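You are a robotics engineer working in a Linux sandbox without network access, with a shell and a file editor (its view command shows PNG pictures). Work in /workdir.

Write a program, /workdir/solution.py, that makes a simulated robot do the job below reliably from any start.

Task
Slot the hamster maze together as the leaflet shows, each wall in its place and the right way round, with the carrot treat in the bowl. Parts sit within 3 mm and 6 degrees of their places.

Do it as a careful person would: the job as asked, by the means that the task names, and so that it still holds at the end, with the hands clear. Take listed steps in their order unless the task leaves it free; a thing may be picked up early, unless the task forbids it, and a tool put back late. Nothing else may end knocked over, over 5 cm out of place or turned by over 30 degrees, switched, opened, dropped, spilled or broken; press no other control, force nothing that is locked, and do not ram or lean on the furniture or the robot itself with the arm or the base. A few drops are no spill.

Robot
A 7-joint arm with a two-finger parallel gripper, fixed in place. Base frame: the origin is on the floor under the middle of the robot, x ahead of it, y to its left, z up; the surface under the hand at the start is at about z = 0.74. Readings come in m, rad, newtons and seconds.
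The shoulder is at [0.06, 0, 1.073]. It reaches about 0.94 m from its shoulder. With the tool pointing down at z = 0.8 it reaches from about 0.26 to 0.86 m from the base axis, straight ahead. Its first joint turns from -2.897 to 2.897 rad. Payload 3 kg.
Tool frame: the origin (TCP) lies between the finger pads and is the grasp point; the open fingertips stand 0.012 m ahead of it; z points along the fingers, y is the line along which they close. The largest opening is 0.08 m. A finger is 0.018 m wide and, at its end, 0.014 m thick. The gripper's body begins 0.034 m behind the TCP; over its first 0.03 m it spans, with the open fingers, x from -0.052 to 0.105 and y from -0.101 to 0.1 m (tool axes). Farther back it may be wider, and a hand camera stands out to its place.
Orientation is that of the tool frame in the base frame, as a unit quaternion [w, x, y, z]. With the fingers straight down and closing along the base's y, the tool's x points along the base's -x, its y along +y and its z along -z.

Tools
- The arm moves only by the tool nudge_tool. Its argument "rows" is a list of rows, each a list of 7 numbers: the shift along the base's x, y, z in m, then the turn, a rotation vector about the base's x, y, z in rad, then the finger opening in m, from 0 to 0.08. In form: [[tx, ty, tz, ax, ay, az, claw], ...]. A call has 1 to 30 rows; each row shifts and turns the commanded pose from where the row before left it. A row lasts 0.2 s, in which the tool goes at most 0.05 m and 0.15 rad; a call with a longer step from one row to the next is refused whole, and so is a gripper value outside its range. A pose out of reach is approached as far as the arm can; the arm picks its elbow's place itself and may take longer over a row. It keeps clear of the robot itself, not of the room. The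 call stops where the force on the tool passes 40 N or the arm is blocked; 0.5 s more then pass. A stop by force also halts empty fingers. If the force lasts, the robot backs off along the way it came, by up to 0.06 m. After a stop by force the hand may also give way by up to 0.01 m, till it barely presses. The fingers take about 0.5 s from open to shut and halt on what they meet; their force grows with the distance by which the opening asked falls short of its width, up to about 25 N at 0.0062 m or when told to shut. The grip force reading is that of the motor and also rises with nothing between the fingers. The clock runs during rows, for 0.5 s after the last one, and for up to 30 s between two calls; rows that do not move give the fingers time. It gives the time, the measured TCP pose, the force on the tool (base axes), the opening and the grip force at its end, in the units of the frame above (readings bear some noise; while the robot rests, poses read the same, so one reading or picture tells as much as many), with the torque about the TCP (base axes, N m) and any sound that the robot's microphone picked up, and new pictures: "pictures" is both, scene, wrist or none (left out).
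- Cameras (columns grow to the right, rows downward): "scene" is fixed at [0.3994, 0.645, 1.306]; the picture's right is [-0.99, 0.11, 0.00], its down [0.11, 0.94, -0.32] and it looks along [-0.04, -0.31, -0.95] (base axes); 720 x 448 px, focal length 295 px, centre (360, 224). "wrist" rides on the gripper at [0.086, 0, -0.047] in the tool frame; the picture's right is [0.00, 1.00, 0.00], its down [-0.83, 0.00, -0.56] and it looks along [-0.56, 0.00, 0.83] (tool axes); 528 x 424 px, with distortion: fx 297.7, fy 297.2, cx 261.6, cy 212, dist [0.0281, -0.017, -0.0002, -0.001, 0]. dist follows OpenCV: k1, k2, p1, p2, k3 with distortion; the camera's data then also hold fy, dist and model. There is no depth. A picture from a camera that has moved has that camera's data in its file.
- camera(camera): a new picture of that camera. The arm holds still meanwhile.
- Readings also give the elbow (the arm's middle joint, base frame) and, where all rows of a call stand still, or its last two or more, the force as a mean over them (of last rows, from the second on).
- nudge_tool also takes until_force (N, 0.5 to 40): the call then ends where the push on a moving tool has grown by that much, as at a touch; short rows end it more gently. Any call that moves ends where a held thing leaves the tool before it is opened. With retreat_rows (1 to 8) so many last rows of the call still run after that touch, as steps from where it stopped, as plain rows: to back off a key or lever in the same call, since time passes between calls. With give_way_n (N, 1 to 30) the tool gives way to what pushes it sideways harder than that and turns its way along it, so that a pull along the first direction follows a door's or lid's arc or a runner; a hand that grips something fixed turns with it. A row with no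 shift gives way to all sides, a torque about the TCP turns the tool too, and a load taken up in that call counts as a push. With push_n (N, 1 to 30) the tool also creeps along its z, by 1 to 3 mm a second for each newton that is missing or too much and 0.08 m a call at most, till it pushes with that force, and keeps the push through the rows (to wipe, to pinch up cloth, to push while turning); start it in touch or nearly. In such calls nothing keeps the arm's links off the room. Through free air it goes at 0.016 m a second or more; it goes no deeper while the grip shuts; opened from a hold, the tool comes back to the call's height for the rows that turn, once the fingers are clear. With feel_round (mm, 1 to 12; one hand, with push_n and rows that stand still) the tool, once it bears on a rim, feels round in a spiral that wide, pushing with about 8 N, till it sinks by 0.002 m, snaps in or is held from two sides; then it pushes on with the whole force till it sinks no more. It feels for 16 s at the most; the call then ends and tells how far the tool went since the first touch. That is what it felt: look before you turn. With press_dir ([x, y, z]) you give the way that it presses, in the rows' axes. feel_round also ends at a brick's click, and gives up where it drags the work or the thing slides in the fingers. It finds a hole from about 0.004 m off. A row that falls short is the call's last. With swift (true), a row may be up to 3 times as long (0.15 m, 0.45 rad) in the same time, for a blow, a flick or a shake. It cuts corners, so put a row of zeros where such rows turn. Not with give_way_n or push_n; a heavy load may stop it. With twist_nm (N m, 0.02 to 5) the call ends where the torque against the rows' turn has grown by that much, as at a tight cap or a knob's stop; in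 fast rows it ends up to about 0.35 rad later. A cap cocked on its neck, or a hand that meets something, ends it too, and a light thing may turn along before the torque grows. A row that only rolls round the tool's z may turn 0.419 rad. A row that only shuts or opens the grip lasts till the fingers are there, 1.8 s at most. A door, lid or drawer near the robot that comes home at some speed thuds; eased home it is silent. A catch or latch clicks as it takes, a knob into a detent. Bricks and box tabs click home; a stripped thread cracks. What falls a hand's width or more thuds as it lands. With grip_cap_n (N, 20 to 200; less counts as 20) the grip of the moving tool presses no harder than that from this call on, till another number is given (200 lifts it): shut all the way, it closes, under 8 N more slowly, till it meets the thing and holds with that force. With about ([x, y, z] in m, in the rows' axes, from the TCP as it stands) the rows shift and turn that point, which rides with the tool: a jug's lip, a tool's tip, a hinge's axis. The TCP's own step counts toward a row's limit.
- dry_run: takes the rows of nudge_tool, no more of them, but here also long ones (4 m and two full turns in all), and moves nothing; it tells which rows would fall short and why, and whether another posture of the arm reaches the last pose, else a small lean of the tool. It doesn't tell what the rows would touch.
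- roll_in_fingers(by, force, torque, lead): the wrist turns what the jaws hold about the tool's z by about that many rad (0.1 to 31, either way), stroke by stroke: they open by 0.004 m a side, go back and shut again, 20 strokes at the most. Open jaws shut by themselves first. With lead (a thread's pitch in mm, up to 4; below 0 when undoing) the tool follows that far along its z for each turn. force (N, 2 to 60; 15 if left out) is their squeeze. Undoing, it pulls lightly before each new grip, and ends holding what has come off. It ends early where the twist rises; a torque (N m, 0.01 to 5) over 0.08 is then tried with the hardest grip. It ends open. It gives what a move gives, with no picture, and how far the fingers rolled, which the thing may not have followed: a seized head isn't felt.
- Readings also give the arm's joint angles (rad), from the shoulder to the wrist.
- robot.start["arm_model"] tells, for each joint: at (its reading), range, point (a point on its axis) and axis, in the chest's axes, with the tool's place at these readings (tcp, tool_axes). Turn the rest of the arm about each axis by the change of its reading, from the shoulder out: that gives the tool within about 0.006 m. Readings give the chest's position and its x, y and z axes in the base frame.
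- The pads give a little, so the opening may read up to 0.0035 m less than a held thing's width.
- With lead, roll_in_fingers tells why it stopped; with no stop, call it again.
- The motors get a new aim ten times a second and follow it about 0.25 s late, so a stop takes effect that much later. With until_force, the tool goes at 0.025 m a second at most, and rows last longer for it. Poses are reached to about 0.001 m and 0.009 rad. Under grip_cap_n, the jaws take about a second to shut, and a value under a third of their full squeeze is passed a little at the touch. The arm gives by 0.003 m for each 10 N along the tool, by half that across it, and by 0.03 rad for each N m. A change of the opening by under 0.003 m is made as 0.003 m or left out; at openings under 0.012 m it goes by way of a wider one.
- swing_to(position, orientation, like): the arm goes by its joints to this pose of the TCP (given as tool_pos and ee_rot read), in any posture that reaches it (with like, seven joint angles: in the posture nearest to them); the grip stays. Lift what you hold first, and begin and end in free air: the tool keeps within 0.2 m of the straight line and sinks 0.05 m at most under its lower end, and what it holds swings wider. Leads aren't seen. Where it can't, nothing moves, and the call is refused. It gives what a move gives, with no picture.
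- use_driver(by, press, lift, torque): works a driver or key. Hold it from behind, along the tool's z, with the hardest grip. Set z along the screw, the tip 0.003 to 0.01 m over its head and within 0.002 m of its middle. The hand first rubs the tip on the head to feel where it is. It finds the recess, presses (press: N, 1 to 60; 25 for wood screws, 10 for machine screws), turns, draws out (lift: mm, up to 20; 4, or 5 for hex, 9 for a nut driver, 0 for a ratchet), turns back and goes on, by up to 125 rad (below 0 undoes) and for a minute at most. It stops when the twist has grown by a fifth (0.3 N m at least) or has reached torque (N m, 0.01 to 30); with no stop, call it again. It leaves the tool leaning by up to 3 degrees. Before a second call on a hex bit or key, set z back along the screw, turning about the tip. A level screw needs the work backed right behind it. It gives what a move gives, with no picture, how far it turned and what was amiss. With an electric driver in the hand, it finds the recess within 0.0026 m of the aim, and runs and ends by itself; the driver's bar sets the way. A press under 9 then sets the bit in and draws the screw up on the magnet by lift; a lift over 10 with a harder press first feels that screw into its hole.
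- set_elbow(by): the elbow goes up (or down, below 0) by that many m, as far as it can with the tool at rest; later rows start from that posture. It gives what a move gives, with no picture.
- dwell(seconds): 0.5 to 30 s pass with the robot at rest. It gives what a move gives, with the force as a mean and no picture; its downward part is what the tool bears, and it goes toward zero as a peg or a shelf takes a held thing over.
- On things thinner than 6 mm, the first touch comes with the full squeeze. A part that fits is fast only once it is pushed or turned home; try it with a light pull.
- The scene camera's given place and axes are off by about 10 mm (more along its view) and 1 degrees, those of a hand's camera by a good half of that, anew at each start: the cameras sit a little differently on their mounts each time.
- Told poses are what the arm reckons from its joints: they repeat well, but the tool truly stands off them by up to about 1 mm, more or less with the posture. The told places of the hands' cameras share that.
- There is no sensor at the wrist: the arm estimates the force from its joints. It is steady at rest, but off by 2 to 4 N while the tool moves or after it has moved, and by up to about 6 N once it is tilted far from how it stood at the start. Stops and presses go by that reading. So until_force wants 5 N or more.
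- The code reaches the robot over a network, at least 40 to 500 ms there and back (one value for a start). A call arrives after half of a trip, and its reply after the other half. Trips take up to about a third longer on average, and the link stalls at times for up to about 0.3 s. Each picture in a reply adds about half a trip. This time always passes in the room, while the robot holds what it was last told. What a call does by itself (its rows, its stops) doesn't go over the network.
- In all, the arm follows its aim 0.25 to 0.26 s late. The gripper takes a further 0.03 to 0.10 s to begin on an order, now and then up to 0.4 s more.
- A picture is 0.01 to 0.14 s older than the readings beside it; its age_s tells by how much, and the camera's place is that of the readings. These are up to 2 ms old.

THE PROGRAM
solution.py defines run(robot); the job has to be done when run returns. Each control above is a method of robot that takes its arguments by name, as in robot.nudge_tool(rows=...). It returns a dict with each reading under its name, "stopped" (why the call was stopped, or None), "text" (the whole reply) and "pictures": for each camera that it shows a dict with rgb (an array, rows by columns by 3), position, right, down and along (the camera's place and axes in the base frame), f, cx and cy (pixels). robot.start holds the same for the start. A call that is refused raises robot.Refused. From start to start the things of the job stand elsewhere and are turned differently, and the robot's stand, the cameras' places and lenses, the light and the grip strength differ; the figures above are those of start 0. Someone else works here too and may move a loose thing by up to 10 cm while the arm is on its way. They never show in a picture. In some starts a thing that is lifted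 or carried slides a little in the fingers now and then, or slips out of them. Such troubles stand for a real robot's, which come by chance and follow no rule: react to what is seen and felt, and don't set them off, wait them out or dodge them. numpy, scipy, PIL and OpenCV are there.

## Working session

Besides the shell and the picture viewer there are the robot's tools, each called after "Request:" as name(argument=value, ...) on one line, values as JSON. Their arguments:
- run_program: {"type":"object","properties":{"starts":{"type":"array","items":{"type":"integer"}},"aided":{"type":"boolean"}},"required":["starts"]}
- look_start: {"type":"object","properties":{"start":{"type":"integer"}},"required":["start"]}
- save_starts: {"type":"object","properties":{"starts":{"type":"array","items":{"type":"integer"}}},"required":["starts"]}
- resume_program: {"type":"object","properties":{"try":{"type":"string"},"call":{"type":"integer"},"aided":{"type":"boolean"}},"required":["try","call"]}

Start 0 reads:
clock: 0.0
tool_pos: [0.2513, 0.4517, 1.0357]
ee_rot: [0.0, 0.0, 1.0, 0.0]
contact_force: [0.0, 0.0, 0.0]
torque: [0.0, 0.0, 0.0]
finger_gap: 0.0799
grasp_force: 0.1
joint angles: [1.169, -0.129, 0.0, 2.314, 0.0, 0.956, 1.171]
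elbow: [0.076, 0.038, 1.397]
chest position: [-0.0, 0.0002, 1.0729]
chest axes: [[1.0, 0.0, 0.0], [0.0, 1.0, 0.0], [0.0, 0.0, 1.0]]
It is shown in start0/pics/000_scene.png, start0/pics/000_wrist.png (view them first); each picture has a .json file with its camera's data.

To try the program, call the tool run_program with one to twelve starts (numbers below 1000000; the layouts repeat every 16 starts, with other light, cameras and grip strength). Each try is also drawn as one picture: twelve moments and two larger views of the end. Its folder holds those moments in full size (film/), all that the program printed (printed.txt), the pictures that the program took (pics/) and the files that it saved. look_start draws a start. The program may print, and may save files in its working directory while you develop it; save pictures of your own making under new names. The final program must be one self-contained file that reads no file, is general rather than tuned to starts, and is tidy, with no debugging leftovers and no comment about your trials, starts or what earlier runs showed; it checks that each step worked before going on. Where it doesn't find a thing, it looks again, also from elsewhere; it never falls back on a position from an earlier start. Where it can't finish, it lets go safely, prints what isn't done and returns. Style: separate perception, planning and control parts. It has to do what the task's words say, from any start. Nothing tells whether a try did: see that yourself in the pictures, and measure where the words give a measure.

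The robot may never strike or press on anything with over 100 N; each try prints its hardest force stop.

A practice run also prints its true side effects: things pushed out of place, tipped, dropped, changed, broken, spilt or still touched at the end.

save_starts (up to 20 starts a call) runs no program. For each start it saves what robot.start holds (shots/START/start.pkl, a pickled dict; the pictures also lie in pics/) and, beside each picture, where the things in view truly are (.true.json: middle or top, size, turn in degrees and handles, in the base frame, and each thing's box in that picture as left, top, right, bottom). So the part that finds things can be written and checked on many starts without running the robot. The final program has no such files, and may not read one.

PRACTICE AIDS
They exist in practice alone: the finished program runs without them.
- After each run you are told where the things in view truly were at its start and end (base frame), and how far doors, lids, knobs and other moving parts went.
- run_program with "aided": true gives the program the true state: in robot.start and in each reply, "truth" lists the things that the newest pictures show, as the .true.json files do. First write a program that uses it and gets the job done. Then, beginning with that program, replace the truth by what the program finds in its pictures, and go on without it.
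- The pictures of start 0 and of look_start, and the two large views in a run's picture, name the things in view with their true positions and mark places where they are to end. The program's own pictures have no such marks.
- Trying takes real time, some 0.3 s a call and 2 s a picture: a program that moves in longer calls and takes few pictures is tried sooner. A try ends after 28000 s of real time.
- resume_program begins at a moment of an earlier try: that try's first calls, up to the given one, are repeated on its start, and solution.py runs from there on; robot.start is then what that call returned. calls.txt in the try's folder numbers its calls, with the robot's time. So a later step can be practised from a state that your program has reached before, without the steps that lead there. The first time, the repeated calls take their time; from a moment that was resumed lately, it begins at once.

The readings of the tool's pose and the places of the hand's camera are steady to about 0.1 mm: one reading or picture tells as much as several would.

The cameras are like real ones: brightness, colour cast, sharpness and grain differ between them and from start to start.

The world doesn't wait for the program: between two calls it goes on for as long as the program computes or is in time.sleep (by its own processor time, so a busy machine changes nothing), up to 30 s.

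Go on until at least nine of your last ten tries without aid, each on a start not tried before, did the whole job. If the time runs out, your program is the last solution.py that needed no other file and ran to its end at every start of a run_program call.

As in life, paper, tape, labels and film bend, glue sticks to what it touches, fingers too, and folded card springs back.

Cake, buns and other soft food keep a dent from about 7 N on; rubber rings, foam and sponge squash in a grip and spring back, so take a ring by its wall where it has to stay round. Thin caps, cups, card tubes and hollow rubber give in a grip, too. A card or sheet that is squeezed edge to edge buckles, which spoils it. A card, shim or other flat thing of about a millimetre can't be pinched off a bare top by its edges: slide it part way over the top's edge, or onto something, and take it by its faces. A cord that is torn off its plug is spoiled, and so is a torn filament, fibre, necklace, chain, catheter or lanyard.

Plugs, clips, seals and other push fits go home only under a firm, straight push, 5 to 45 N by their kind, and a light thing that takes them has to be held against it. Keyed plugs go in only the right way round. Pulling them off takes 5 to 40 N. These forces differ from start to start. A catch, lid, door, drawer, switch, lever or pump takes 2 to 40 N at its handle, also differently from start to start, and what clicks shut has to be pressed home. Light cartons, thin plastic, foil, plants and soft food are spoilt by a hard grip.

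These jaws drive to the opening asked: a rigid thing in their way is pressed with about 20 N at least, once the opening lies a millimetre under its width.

```bash
cd /workdir; ls -laR . | head -50; cat start0/pics/*.json; nproc; python -V
```

```text
.:
total 16
drwxr-xr-x  4 agent agent 4096 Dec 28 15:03 .
drwxr-xr-x 22 root  root  4096 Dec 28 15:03 ..
drwxr-xr-x  2 agent agent 4096 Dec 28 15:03 pics
drwxr-xr-x  3 agent agent 4096 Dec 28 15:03 start0

./pics:
total 8
drwxr-xr-x 2 agent agent 4096 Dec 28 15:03 .
drwxr-xr-x 4 agent agent 4096 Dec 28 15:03 ..

./start0:
total 12
drwxr-xr-x 3 agent agent 4096 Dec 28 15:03 .
drwxr-xr-x 4 agent agent 4096 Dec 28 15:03 ..
drwxr-xr-x 2 agent agent 4096 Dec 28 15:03 pics

./start0/pics:
total 892
drwxr-xr-x 2 agent agent   4096 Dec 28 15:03 .
drwxr-xr-x 3 agent agent   4096 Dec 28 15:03 ..
-rw-r--r-- 1 agent agent    196 Jan  1  1970 000_scene.json
-rw-r--r-- 1 agent agent 558160 Jan  1  1970 000_scene.png
-rw-r--r-- 1 agent agent    273 Jan  1  1970 000_wrist.json
-rw-r--r-- 1 agent agent 334815 Jan  1  1970 000_wrist.png
{"position": [0.3994, 0.645, 1.306], "right": [-0.9938, 0.1113, 0.0], "down": [0.1056, 0.9427, -0.3164], "along": [-0.0352, -0.3145, -0.9486], "f": 294.6, "cx": 360.0, "cy": 224.0, "age_s": 0.043}{"position": [0.1653, 0.4522, 1.0836], "right": [0.0004, 1.0, -0.0004], "down": [0.828, -0.0001, 0.5608], "along": [0.5608, -0.0005, -0.828], "f": 297.7, "cx": 261.6, "cy": 212.0, "fy": 297.2, "dist": [0.0281, -0.017, -0.0002, -0.001, 0], "model": "radial", "age_s": 0.045}2
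Python 3.13.15
```

View /workdir/start0/pics/000_scene.png

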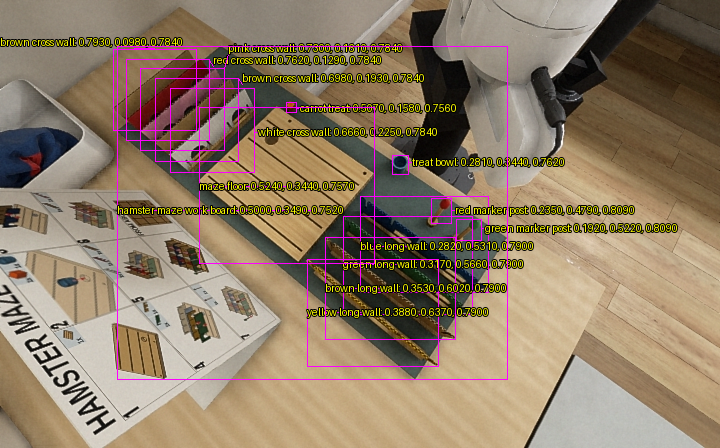

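View /workdir/start0/pics/000_wrist.png

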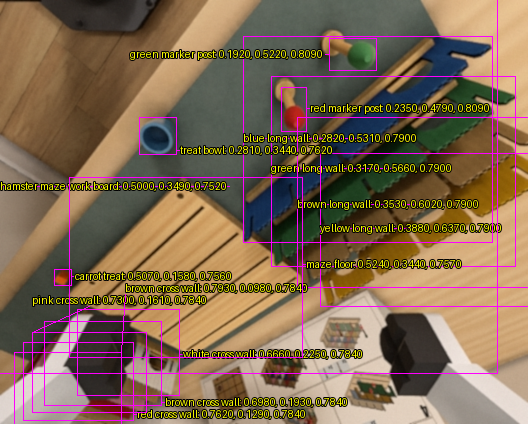

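Request:
save_starts(starts=[0,1,2,3,4,5,6,7,8,9,10,11,12,13,14,15])

```text
shots/0: start.pkl, pics/000_scene.true.json, pics/000_wrist.true.json
shots/1: start.pkl, pics/000_scene.true.json, pics/000_wrist.true.json
shots/2: start.pkl, pics/000_scene.true.json, pics/000_wrist.true.json
shots/3: start.pkl, pics/000_scene.true.json, pics/000_wrist.true.json
shots/4: start.pkl, pics/000_scene.true.json, pics/000_wrist.true.json
shots/5: start.pkl, pics/000_scene.true.json, pics/000_wrist.true.json
shots/6: start.pkl, pics/000_scene.true.json, pics/000_wrist.true.json
shots/7: start.pkl, pics/000_scene.true.json, pics/000_wrist.true.json
shots/8: start.pkl, pics/000_scene.true.json, pics/000_wrist.true.json
shots/9: start.pkl, pics/000_scene.true.json, pics/000_wrist.true.json
shots/10: start.pkl, pics/000_scene.true.json, pics/000_wrist.true.json
shots/11: start.pkl, pics/000_scene.true.json, pics/000_wrist.true.json
shots/12: start.pkl, pics/000_scene.true.json, pics/000_wrist.true.json
shots/13: start.pkl, pics/000_scene.true.json, pics/000_wrist.true.json
shots/14: start.pkl, pics/000_scene.true.json, pics/000_wrist.true.json
shots/15: start.pkl, pics/000_scene.true.json, pics/000_wrist.true.json
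```

```bash
cd /workdir; ls -R shots | head -30; ls pics | head; cat shots/0/pics/*scene.true.json
```

```text
shots:
0
1
10
11
12
13
14
15
2
3
4
5
6
7
8
9

shots/0:
pics
start.pkl

shots/0/pics:
000_scene.json
000_scene.png
000_scene.true.json
000_wrist.json
000_wrist.png
000_wrist.true.json

{"time_s": 0.0, "things": [{"name": "green long wall", "centre": [0.317, 0.566, 0.79], "size": [0.266, 0.004, 0.082], "yaw": -45.0, "tilt": 0, "foot_top_z": [0.749, 0.831], "box": [343, 216, 472, 314]}, {"name": "yellow long wall", "centre": [0.388, 0.637, 0.79], "size": [0.266, 0.004, 0.082], "yaw": -45.0, "tilt": 0, "foot_top_z": [0.749, 0.831], "box": [307, 259, 438, 366]}, {"name": "blue long wall", "centre": [0.282, 0.531, 0.79], "size": [0.266, 0.004, 0.082], "yaw": -45.0, "tilt": 0, "foot_top_z": [0.749, 0.831], "box": [360, 196, 488, 292]}, {"name": "brown long wall", "centre": [0.353, 0.602, 0.79], "size": [0.266, 0.004, 0.082], "yaw": -45.0, "tilt": 0, "foot_top_z": [0.749, 0.831], "box": [325, 237, 455, 339]}, {"name": "brown cross wall", "centre": [0.698, 0.193, 0.784], "size": [0.004, 0.206, 0.07], "yaw": -45.0, "tilt": 0, "foot_top_z": [0.749, 0.819], "box": [155, 78, 238, 161]}, {"name": "red cross wall", "centre": [0.762, 0.129, 0.784], "size": [0.004, 0.206, 0.07], "yaw": -45.0, "tilt": 0, "foot_top_z": [0.749, 0.819], "box": [126, 59, 209, 140]}, {"name": "white cross wall", "centre": [0.666, 0.225, 0.784], "size": [0.004, 0.206, 0.07], "yaw": -45.0, "tilt": 0, "foot_top_z": [0.749, 0.819], "box": [170, 88, 254, 172]}, {"name": "pink cross wall", "centre": [0.73, 0.161, 0.784], "size": [0.004, 0.206, 0.07], "yaw": -45.0, "tilt": 0, "foot_top_z": [0.749, 0.819], "box": [140, 68, 224, 150]}, {"name": "brown cross wall", "centre": [0.793, 0.098, 0.784], "size": [0.004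, 0.206, 0.07], "yaw": -45.0, "tilt": 0, "foot_top_z": [0.749, 0.819], "box": [113, 49, 196, 130]}, {"name": "green marker post", "centre": [0.192, 0.522, 0.809], "size": [0.016, 0.016, 0.121], "yaw": -45.0, "tilt": 0, "foot_top_z": [0.749, 0.87], "box": [456, 219, 481, 240]}, {"name": "red marker post", "centre": [0.235, 0.479, 0.809], "size": [0.016, 0.016, 0.121], "yaw": -45.0, "tilt": 0, "foot_top_z": [0.749, 0.87], "box": [431, 198, 451, 223]}, {"name": "treat bowl", "centre": [0.281, 0.344, 0.762], "size": [0.034, 0.034, 0.027], "yaw": 171.0, "tilt": 0, "foot_top_z": [0.749, 0.776], "box": [392, 155, 408, 174]}, {"name": "carrot treat", "centre": [0.507, 0.158, 0.756], "size": [0.015, 0.015, 0.015], "yaw": -131.0, "tilt": 0, "foot_top_z": [0.749, 0.764], "box": [286, 102, 296, 112]}, {"name": "hamster maze work board", "centre": [0.5, 0.349, 0.752], "size": [0.84, 0.33, 0.025], "yaw": -45.0, "tilt": 0, "foot_top_z": [0.74, 0.765], "box": [117, 46, 507, 379]}, {"name": "maze floor", "centre": [0.524, 0.344, 0.757], "size": [0.282, 0.242, 0.016], "yaw": -45.0, "tilt": 0, "foot_top_z": [0.749, 0.765], "box": [199, 107, 374, 263]}]}
```

```bash
cd /workdir; cat > mont.py <<'E'
import sys
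from PIL import Image
def mont(files, out, cols=3, scale=1.0):
    ims=[Image.open(f).convert('RGB') for f in files]
    ims=[i.resize((int(i.width*scale),int(i.height*scale)),Image.LANCZOS) for i in ims]
    w=max(i.width for i in ims);h=max(i.height for i in ims)
    rows=(len(ims)+cols-1)//cols
    M=Image.new('RGB',(w*cols,h*rows))
    for k,i in enumerate(ims): M.paste(i,((k%cols)*w,(k//cols)*h))
    M.save(out)
if __name__=='__main__':
    mont(sys.argv[4:],sys.argv[1],int(sys.argv[2]),float(sys.argv[3]))
E
mkdir -p v
python mont.py v/a.png 3 0.9 shots/{0,1,2,3,4,5,6,7,8}/pics/000_scene.png
python mont.py v/b.png 3 0.9 shots/{9,10,11,12,13,14,15}/pics/000_scene.png
python - <<'E'
import pickle,json
s=pickle.load(open('shots/0/start.pkl','rb'))
for k,v in s.items():
    if k!='pictures': print(k,v)
import numpy as np
for i in range(16):
    s=pickle.load(open(f'shots/{i}/start.pkl','rb'))
    t=json.load(open(f'shots/{i}/pics/000_scene.true.json'))['things']
    b=[x for x in t if 'board' in x['name']][0]
    print(i,s['tool_pos'],s['ee_rot'],[ (k,s[k]) for k in s if 'chest' in k and 'pos' in k],b['centre'],b['yaw'],b['size'],s['pictures']['scene']['position'],s['pictures']['scene']['f'])
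E
```

```text
stopped None
text clock: 0.0
tool_pos: [0.2513, 0.4517, 1.0357]
ee_rot: [0.0, 0.0, 1.0, 0.0]
contact_force: [0.0, 0.0, 0.0]
torque: [0.0, 0.0, 0.0]
finger_gap: 0.0799
grasp_force: 0.1
joint angles: [1.169, -0.129, 0.0, 2.314, 0.0, 0.956, 1.171]
elbow: [0.076, 0.038, 1.397]
chest position: [-0.0, 0.0002, 1.0729]
chest axes: [[1.0, 0.0, 0.0], [0.0, 1.0, 0.0], [0.0, 0.0, 1.0]]
clock 0.0
tool_pos [0.2513, 0.4517, 1.0357]
ee_rot [0.0, 0.0, 1.0, 0.0]
contact_force [0.0, 0.0, 0.0]
torque [0.0, 0.0, 0.0]
finger_gap 0.0799
grasp_force 0.1
joint angles [1.169, -0.129, 0.0, 2.314, 0.0, 0.956, 1.171]
elbow [0.076, 0.038, 1.397]
chest position [-0.0, 0.0002, 1.0729]
chest axes [[1.0, 0.0, 0.0], [0.0, 1.0, 0.0], [0.0, 0.0, 1.0]]
arm_model {'at': [1.16972, -0.12881, 0.00052, 2.31448, 0.0007, 0.95627, 1.17059], 'range': [[-2.86234, 2.86234], [-1.72788, 1.72788], [-2.86234, 2.86234], [0.10472, 3.03687], [-2.86234, 2.86234], [-0.57596, 3.12414], [-3.64774, 2.07694]], 'point': [[0.06, 0.0, 0.0], [0.06, 0.0, 0.0], [0.0442, -0.0374, 0.3134], [0.0761, 0.038, 0.324], [0.217, 0.3706, 0.1698], [0.217, 0.3706, 0.1698], [0.2512, 0.4516, 0.0628]], 'axis': [[0.0, 0.0, 1.0], [-0.9207, 0.3904, 0.0], [-0.0501, -0.1182, 0.9917], [-0.9208, 0.39, -0.0001], [0.3186, 0.7521, -0.577], [-0.9207, 0.3903, 0.0005], [-0.0006, -0.0003, -1.0]], 'slides': [False, False, False, False, False, False, False], 'tcp': [0.2512, 0.4516, -0.0372], 'tool_axes': [[-1.0, 0.0007, 0.0006], [0.0007, 1.0, -0.0003], [-0.0006, -0.0003, -1.0]]}
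0 [0.2513, 0.4517, 1.0357] [0.0, 0.0, 1.0, 0.0] [('chest position', [-0.0, 0.0002, 1.0729])] [0.5, 0.349, 0.752] -45.0 [0.84, 0.33, 0.025] [0.3994 0.645  1.306 ] 294.6
1 [0.3888, 0.2898, 1.0445] [0.0, -0.001, 1.0, -0.001] [('chest position', [0.0001, -0.0, 1.073])] [0.571, 0.419, 0.752] -45.0 [0.84, 0.33, 0.025] [0.0533 0.6413 1.3094] 259.4
2 [0.3532, -0.3696, 1.0016] [0.0, 0.0, 1.0, 0.0] [('chest position', [-0.0001, -0.0, 1.073])] [0.55, -0.107, 0.752] -90.0 [0.84, 0.33, 0.025] [0.4103 0.6431 1.4729] 247.0Traceback (most recent call last):
  File "<stdin>", line 9, in <module>
IndexError: list index out of range
```

View /workdir/v/a.png

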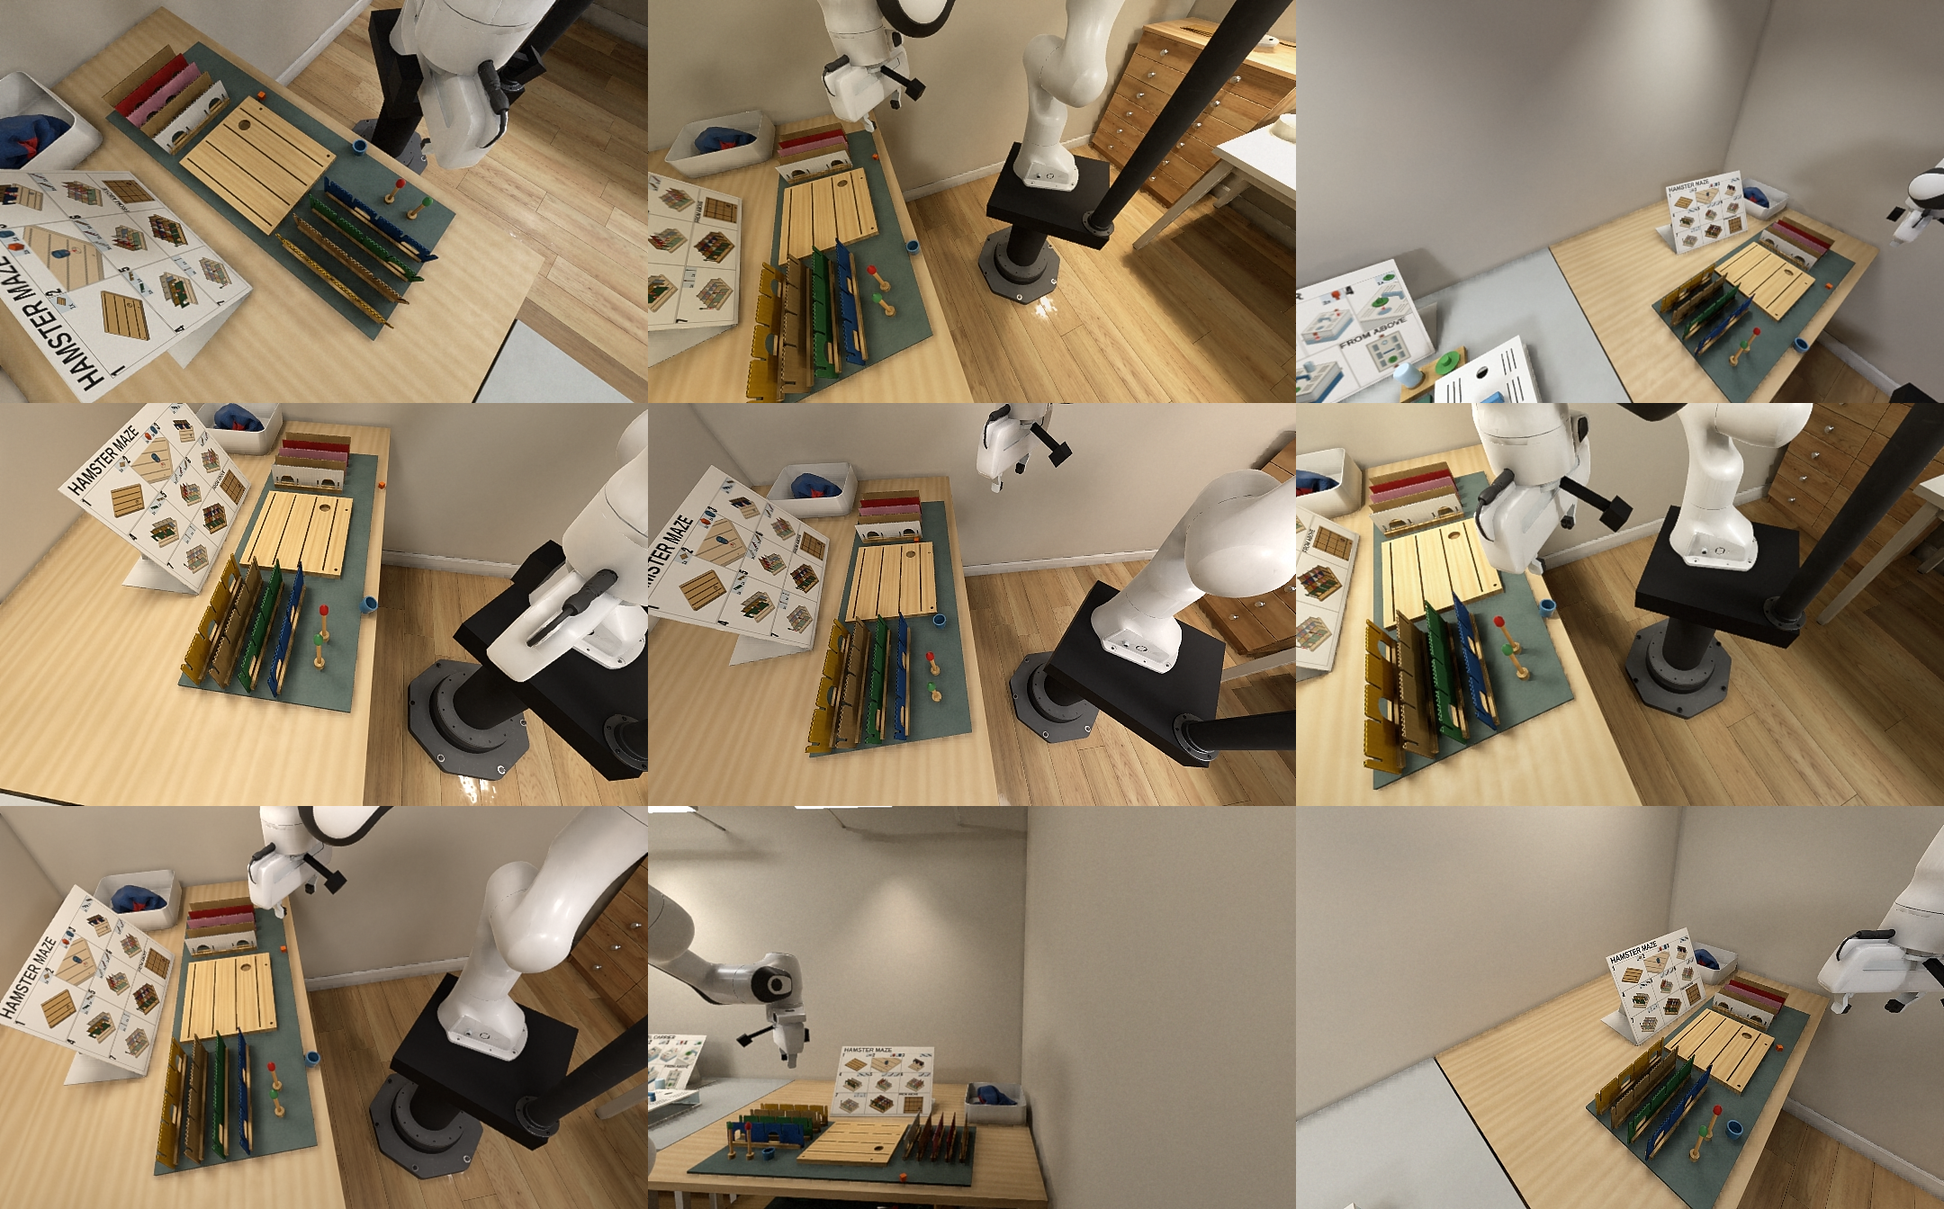

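View /workdir/v/b.png

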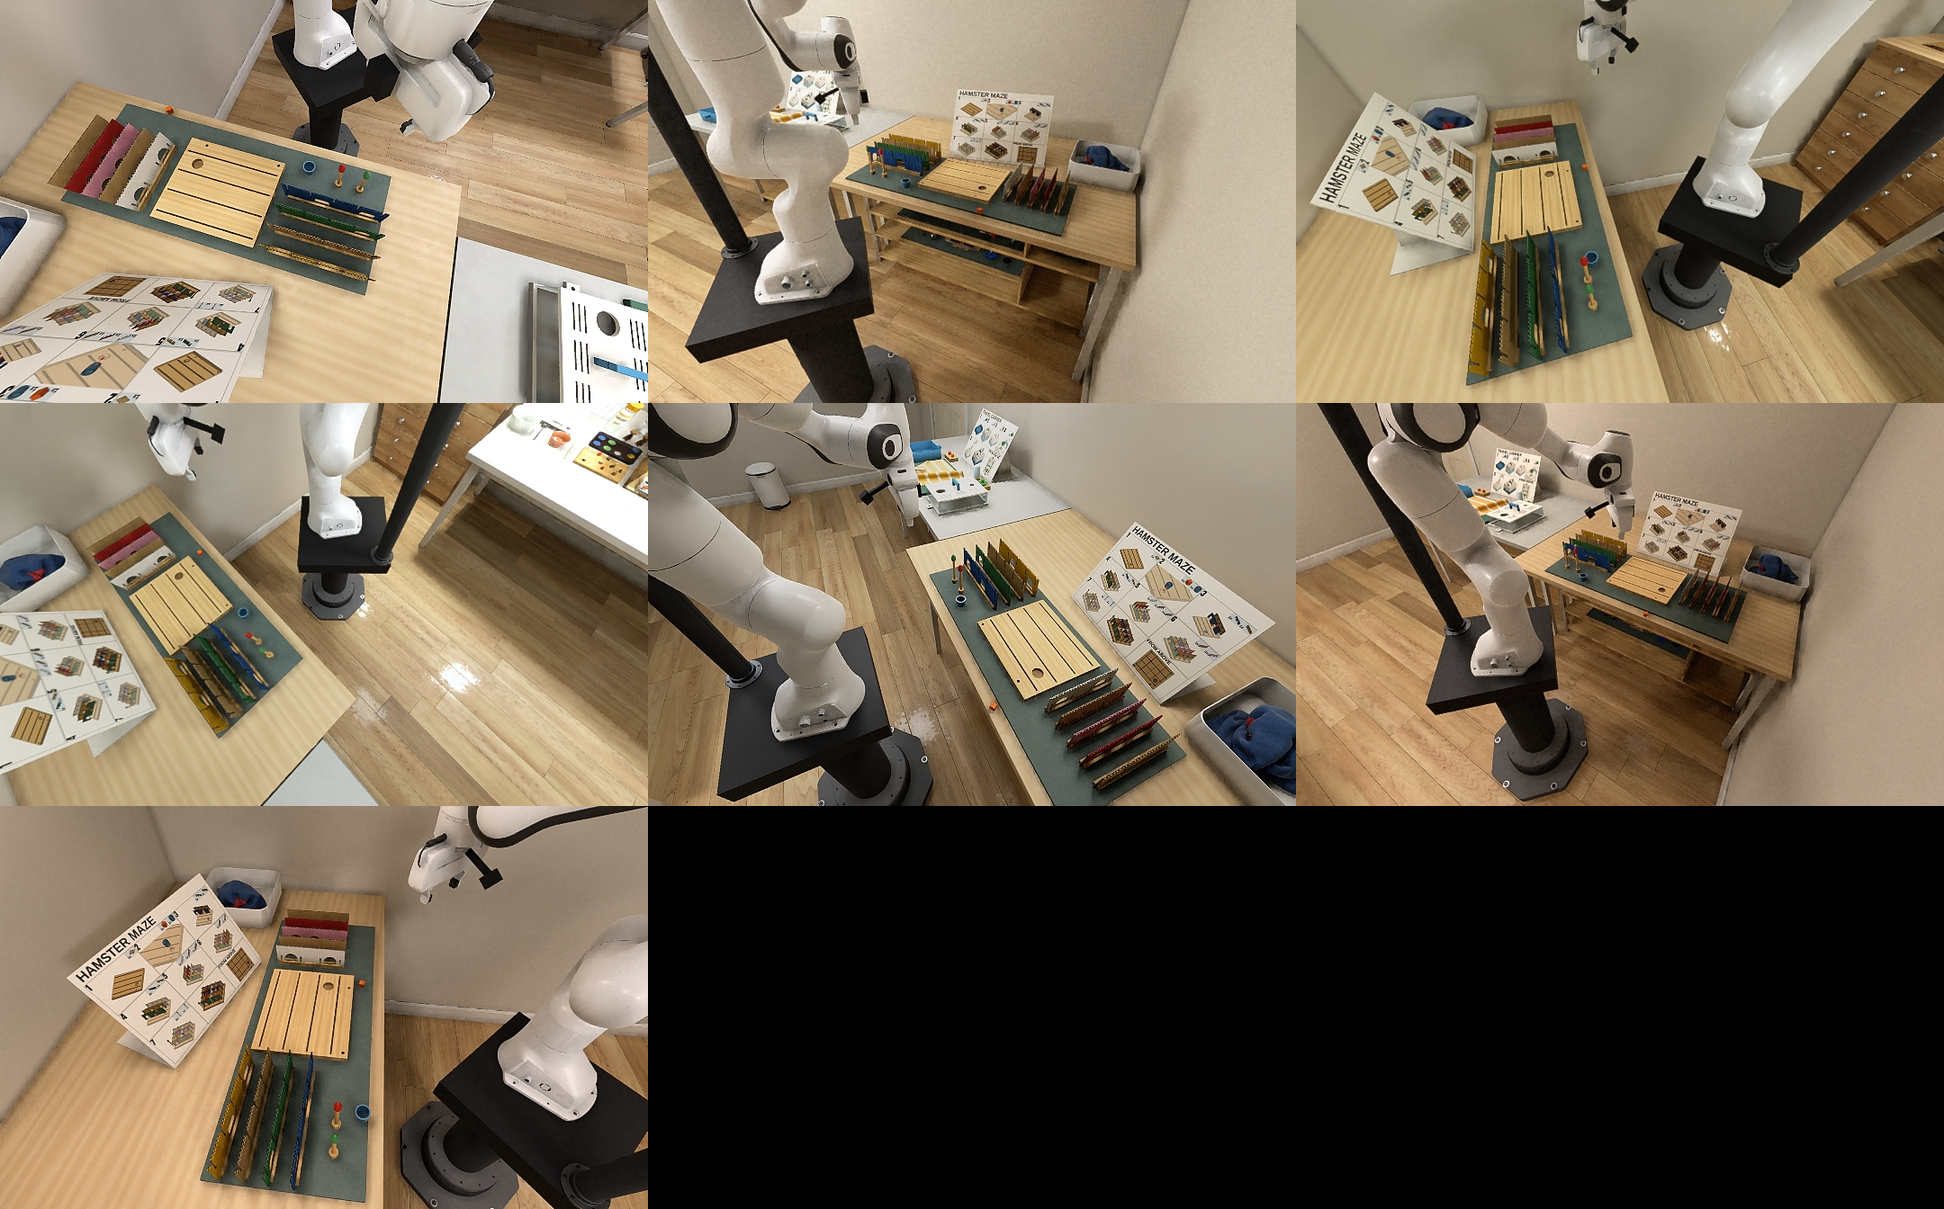

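```bash
cd /workdir; python mont.py v/c.png 4 0.9 shots/{0,1,2,3,4,5,6,7,8,9,10,11,12,13,14,15}/pics/000_wrist.png
python - <<'E'
import pickle,json
import numpy as np
np.set_printoptions(precision=4,suppress=True)
for i in range(16):
    s=pickle.load(open(f'shots/{i}/start.pkl','rb'))
    t=json.load(open(f'shots/{i}/pics/000_scene.true.json'))['things']
    t2=json.load(open(f'shots/{i}/pics/000_wrist.true.json'))['things']
    seen={(x['name'],tuple(x['centre'])) for x in t}
    t+= [x for x in t2 if (x['name'],tuple(x['centre'])) not in seen]
    b=[x for x in t if 'maze floor' in x['name']][0]
    print(i,s['tool_pos'],s['ee_rot'],s['chest position'],b['centre'],b['yaw'],s['pictures']['scene']['position'],s['pictures']['scene']['f'], s['pictures']['wrist']['f'], s['pictures']['wrist']['rgb'].shape,s['joint angles'])
    a=np.radians(b['yaw']);R=np.array([[np.cos(a),np.sin(a)],[-np.sin(a),np.cos(a)]])
    for x in t:
        if i<3 or x['name'] in('treat bowl','carrot treat') or not any(w in x['name'] for w in ['wall','post','floor']):
            print('    ',x['name'],R@(np.array(x['centre'][:2])-b['centre'][:2]),x['foot_top_z'],(x['yaw']-b['yaw']+180)%360-180,x['size'])
E
```

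```text
0 [0.2513, 0.4517, 1.0357] [0.0, 0.0, 1.0, 0.0] [-0.0, 0.0002, 1.0729] [0.524, 0.344, 0.757] -45.0 [0.3994 0.645  1.306 ] 294.6 297.7 (424, 528, 3) [1.169, -0.129, 0.0, 2.314, 0.0, 0.956, 1.171]
     green long wall [-0.3033  0.0106] [0.749, 0.831] 0.0 [0.266, 0.004, 0.082]
     yellow long wall [-0.3033  0.111 ] [0.749, 0.831] 0.0 [0.266, 0.004, 0.082]
     blue long wall [-0.3033 -0.0389] [0.749, 0.831] 0.0 [0.266, 0.004, 0.082]
     brown long wall [-0.3033  0.0615] [0.749, 0.831] 0.0 [0.266, 0.004, 0.082]
     brown cross wall [0.2298 0.0163] [0.749, 0.819] 0.0 [0.004, 0.206, 0.07]
     red cross wall [0.3203 0.0163] [0.749, 0.819] 0.0 [0.004, 0.206, 0.07]
     white cross wall [0.1846 0.0163] [0.749, 0.819] 0.0 [0.004, 0.206, 0.07]
     pink cross wall [0.2751 0.0163] [0.749, 0.819] 0.0 [0.004, 0.206, 0.07]
     brown cross wall [0.3642 0.0163] [0.749, 0.819] 0.0 [0.004, 0.206, 0.07]
     green marker post [-0.3606 -0.1089] [0.749, 0.87] 0.0 [0.016, 0.016, 0.121]
     red marker post [-0.2998 -0.1089] [0.749, 0.87] 0.0 [0.016, 0.016, 0.121]
     treat bowl [-0.1718 -0.1718] [0.749, 0.776] -144.0 [0.034, 0.034, 0.027]
     carrot treat [ 0.1195 -0.1435] [0.749, 0.764] -86.0 [0.015, 0.015, 0.015]
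     hamster maze work board [-0.0205 -0.0134] [0.74, 0.765] 0.0 [0.84, 0.33, 0.025]
     maze floor [0. 0.] [0.749, 0.765] 0.0 [0.282, 0.242, 0.016]
1 [0.3888, 0.2898, 1.0445] [0.0, -0.001, 1.0, -0.001] [0.0001, -0.0, 1.073] [0.595, 0.415, 0.757] -45.0 [0.0533 0.6413 1.3094] 259.4 297.7 (424, 528, 3) [0.723, -0.295, 0.002, 2.464, -0.002, 0.974, 0.723]
     green long wall [-0.3033  0.0106] [0.749, 0.831] 0.0 [0.266, 0.004, 0.082]
     yellow long wall [-0.3033  0.111 ] [0.749, 0.831] 0.0 [0.266, 0.004, 0.082]
     blue long wall [-0.3033 -0.0389] [0.749, 0.831] 0.0 [0.266, 0.004, 0.082]
     brown long wall [-0.3026  0.0608] [0.749, 0.831] 0.0 [0.266, 0.004, 0.082]
     brown cross wall [0.2298 0.0163] [0.749, 0.819] 0.0 [0.004, 0.206, 0.07]
     red cross wall [0.3196 0.0156] [0.749, 0.819] 0.0 [0.004, 0.206, 0.07]
     white cross wall [0.1846 0.0163] [0.749, 0.819] 0.0 [0.004, 0.206, 0.07]
     pink cross wall [0.2744 0.0156] [0.749, 0.819] 0.0 [0.004, 0.206, 0.07]
     brown cross wall [0.3649 0.0156] [0.749, 0.819] 0.0 [0.004, 0.206, 0.07]
     green marker post [-0.3606 -0.1089] [0.749, 0.87] 0.0 [0.016, 0.016, 0.121]
     red marker post [-0.3005 -0.1096] [0.749, 0.87] 0.0 [0.016, 0.016, 0.121]
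     treat bowl [-0.2256 -0.1973] [0.74, 0.767] 80.0 [0.034, 0.034, 0.027]
     carrot treat [ 0.1902 -0.169 ] [0.749, 0.764] 51.0 [0.015, 0.015, 0.015]
     maze floor [0. 0.] [0.749, 0.765] 0.0 [0.282, 0.242, 0.016]
     hamster maze work board [-0.0198 -0.0141] [0.74, 0.765] 0.0 [0.84, 0.33, 0.025]
2 [0.3532, -0.3696, 1.0016] [0.0, 0.0, 1.0, 0.0] [-0.0001, -0.0, 1.073] [0.564, -0.127, 0.757] -90.0 [0.4103 0.6431 1.4729] 247.0 297.7 (424, 528, 3) [-0.86, -0.134, -0.038, 2.417, -0.007, 0.859, -0.895]
     green long wall [-0.303  0.011] [0.749, 0.831] 0.0 [0.266, 0.004, 0.082]
     yellow long wall [-0.303  0.111] [0.749, 0.831] 0.0 [0.266, 0.004, 0.082]
     blue long wall [-0.303 -0.039] [0.749, 0.831] 0.0 [0.266, 0.004, 0.082]
     brown long wall [-0.303  0.061] [0.749, 0.831] 0.0 [0.266, 0.004, 0.082]
     brown cross wall [0.23  0.016] [0.749, 0.819] 0.0 [0.004, 0.206, 0.07]
     red cross wall [0.32  0.016] [0.749, 0.819] 0.0 [0.004, 0.206, 0.07]
     white cross wall [0.185 0.016] [0.749, 0.819] 0.0 [0.004, 0.206, 0.07]
     pink cross wall [0.275 0.016] [0.749, 0.819] 0.0 [0.004, 0.206, 0.07]
     brown cross wall [0.365 0.016] [0.749, 0.819] 0.0 [0.004, 0.206, 0.07]
     green marker post [-0.36  -0.109] [0.749, 0.87] 0.0 [0.016, 0.016, 0.121]
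     red marker post [-0.3   -0.109] [0.749, 0.87] 0.0 [0.016, 0.016, 0.121]
     treat bowl [-0.156 -0.195] [0.74, 0.767] -50.0 [0.034, 0.034, 0.027]
     carrot treat [ 0.156 -0.161] [0.749, 0.764] 84.0 [0.015, 0.015, 0.015]
     maze floor [0. 0.] [0.749, 0.765] 0.0 [0.282, 0.242, 0.016]
     hamster maze work board [-0.02  -0.014] [0.74, 0.765] 0.0 [0.84, 0.33, 0.025]Traceback (most recent call last):
  File "<stdin>", line 10, in <module>
IndexError: list index out of range
```

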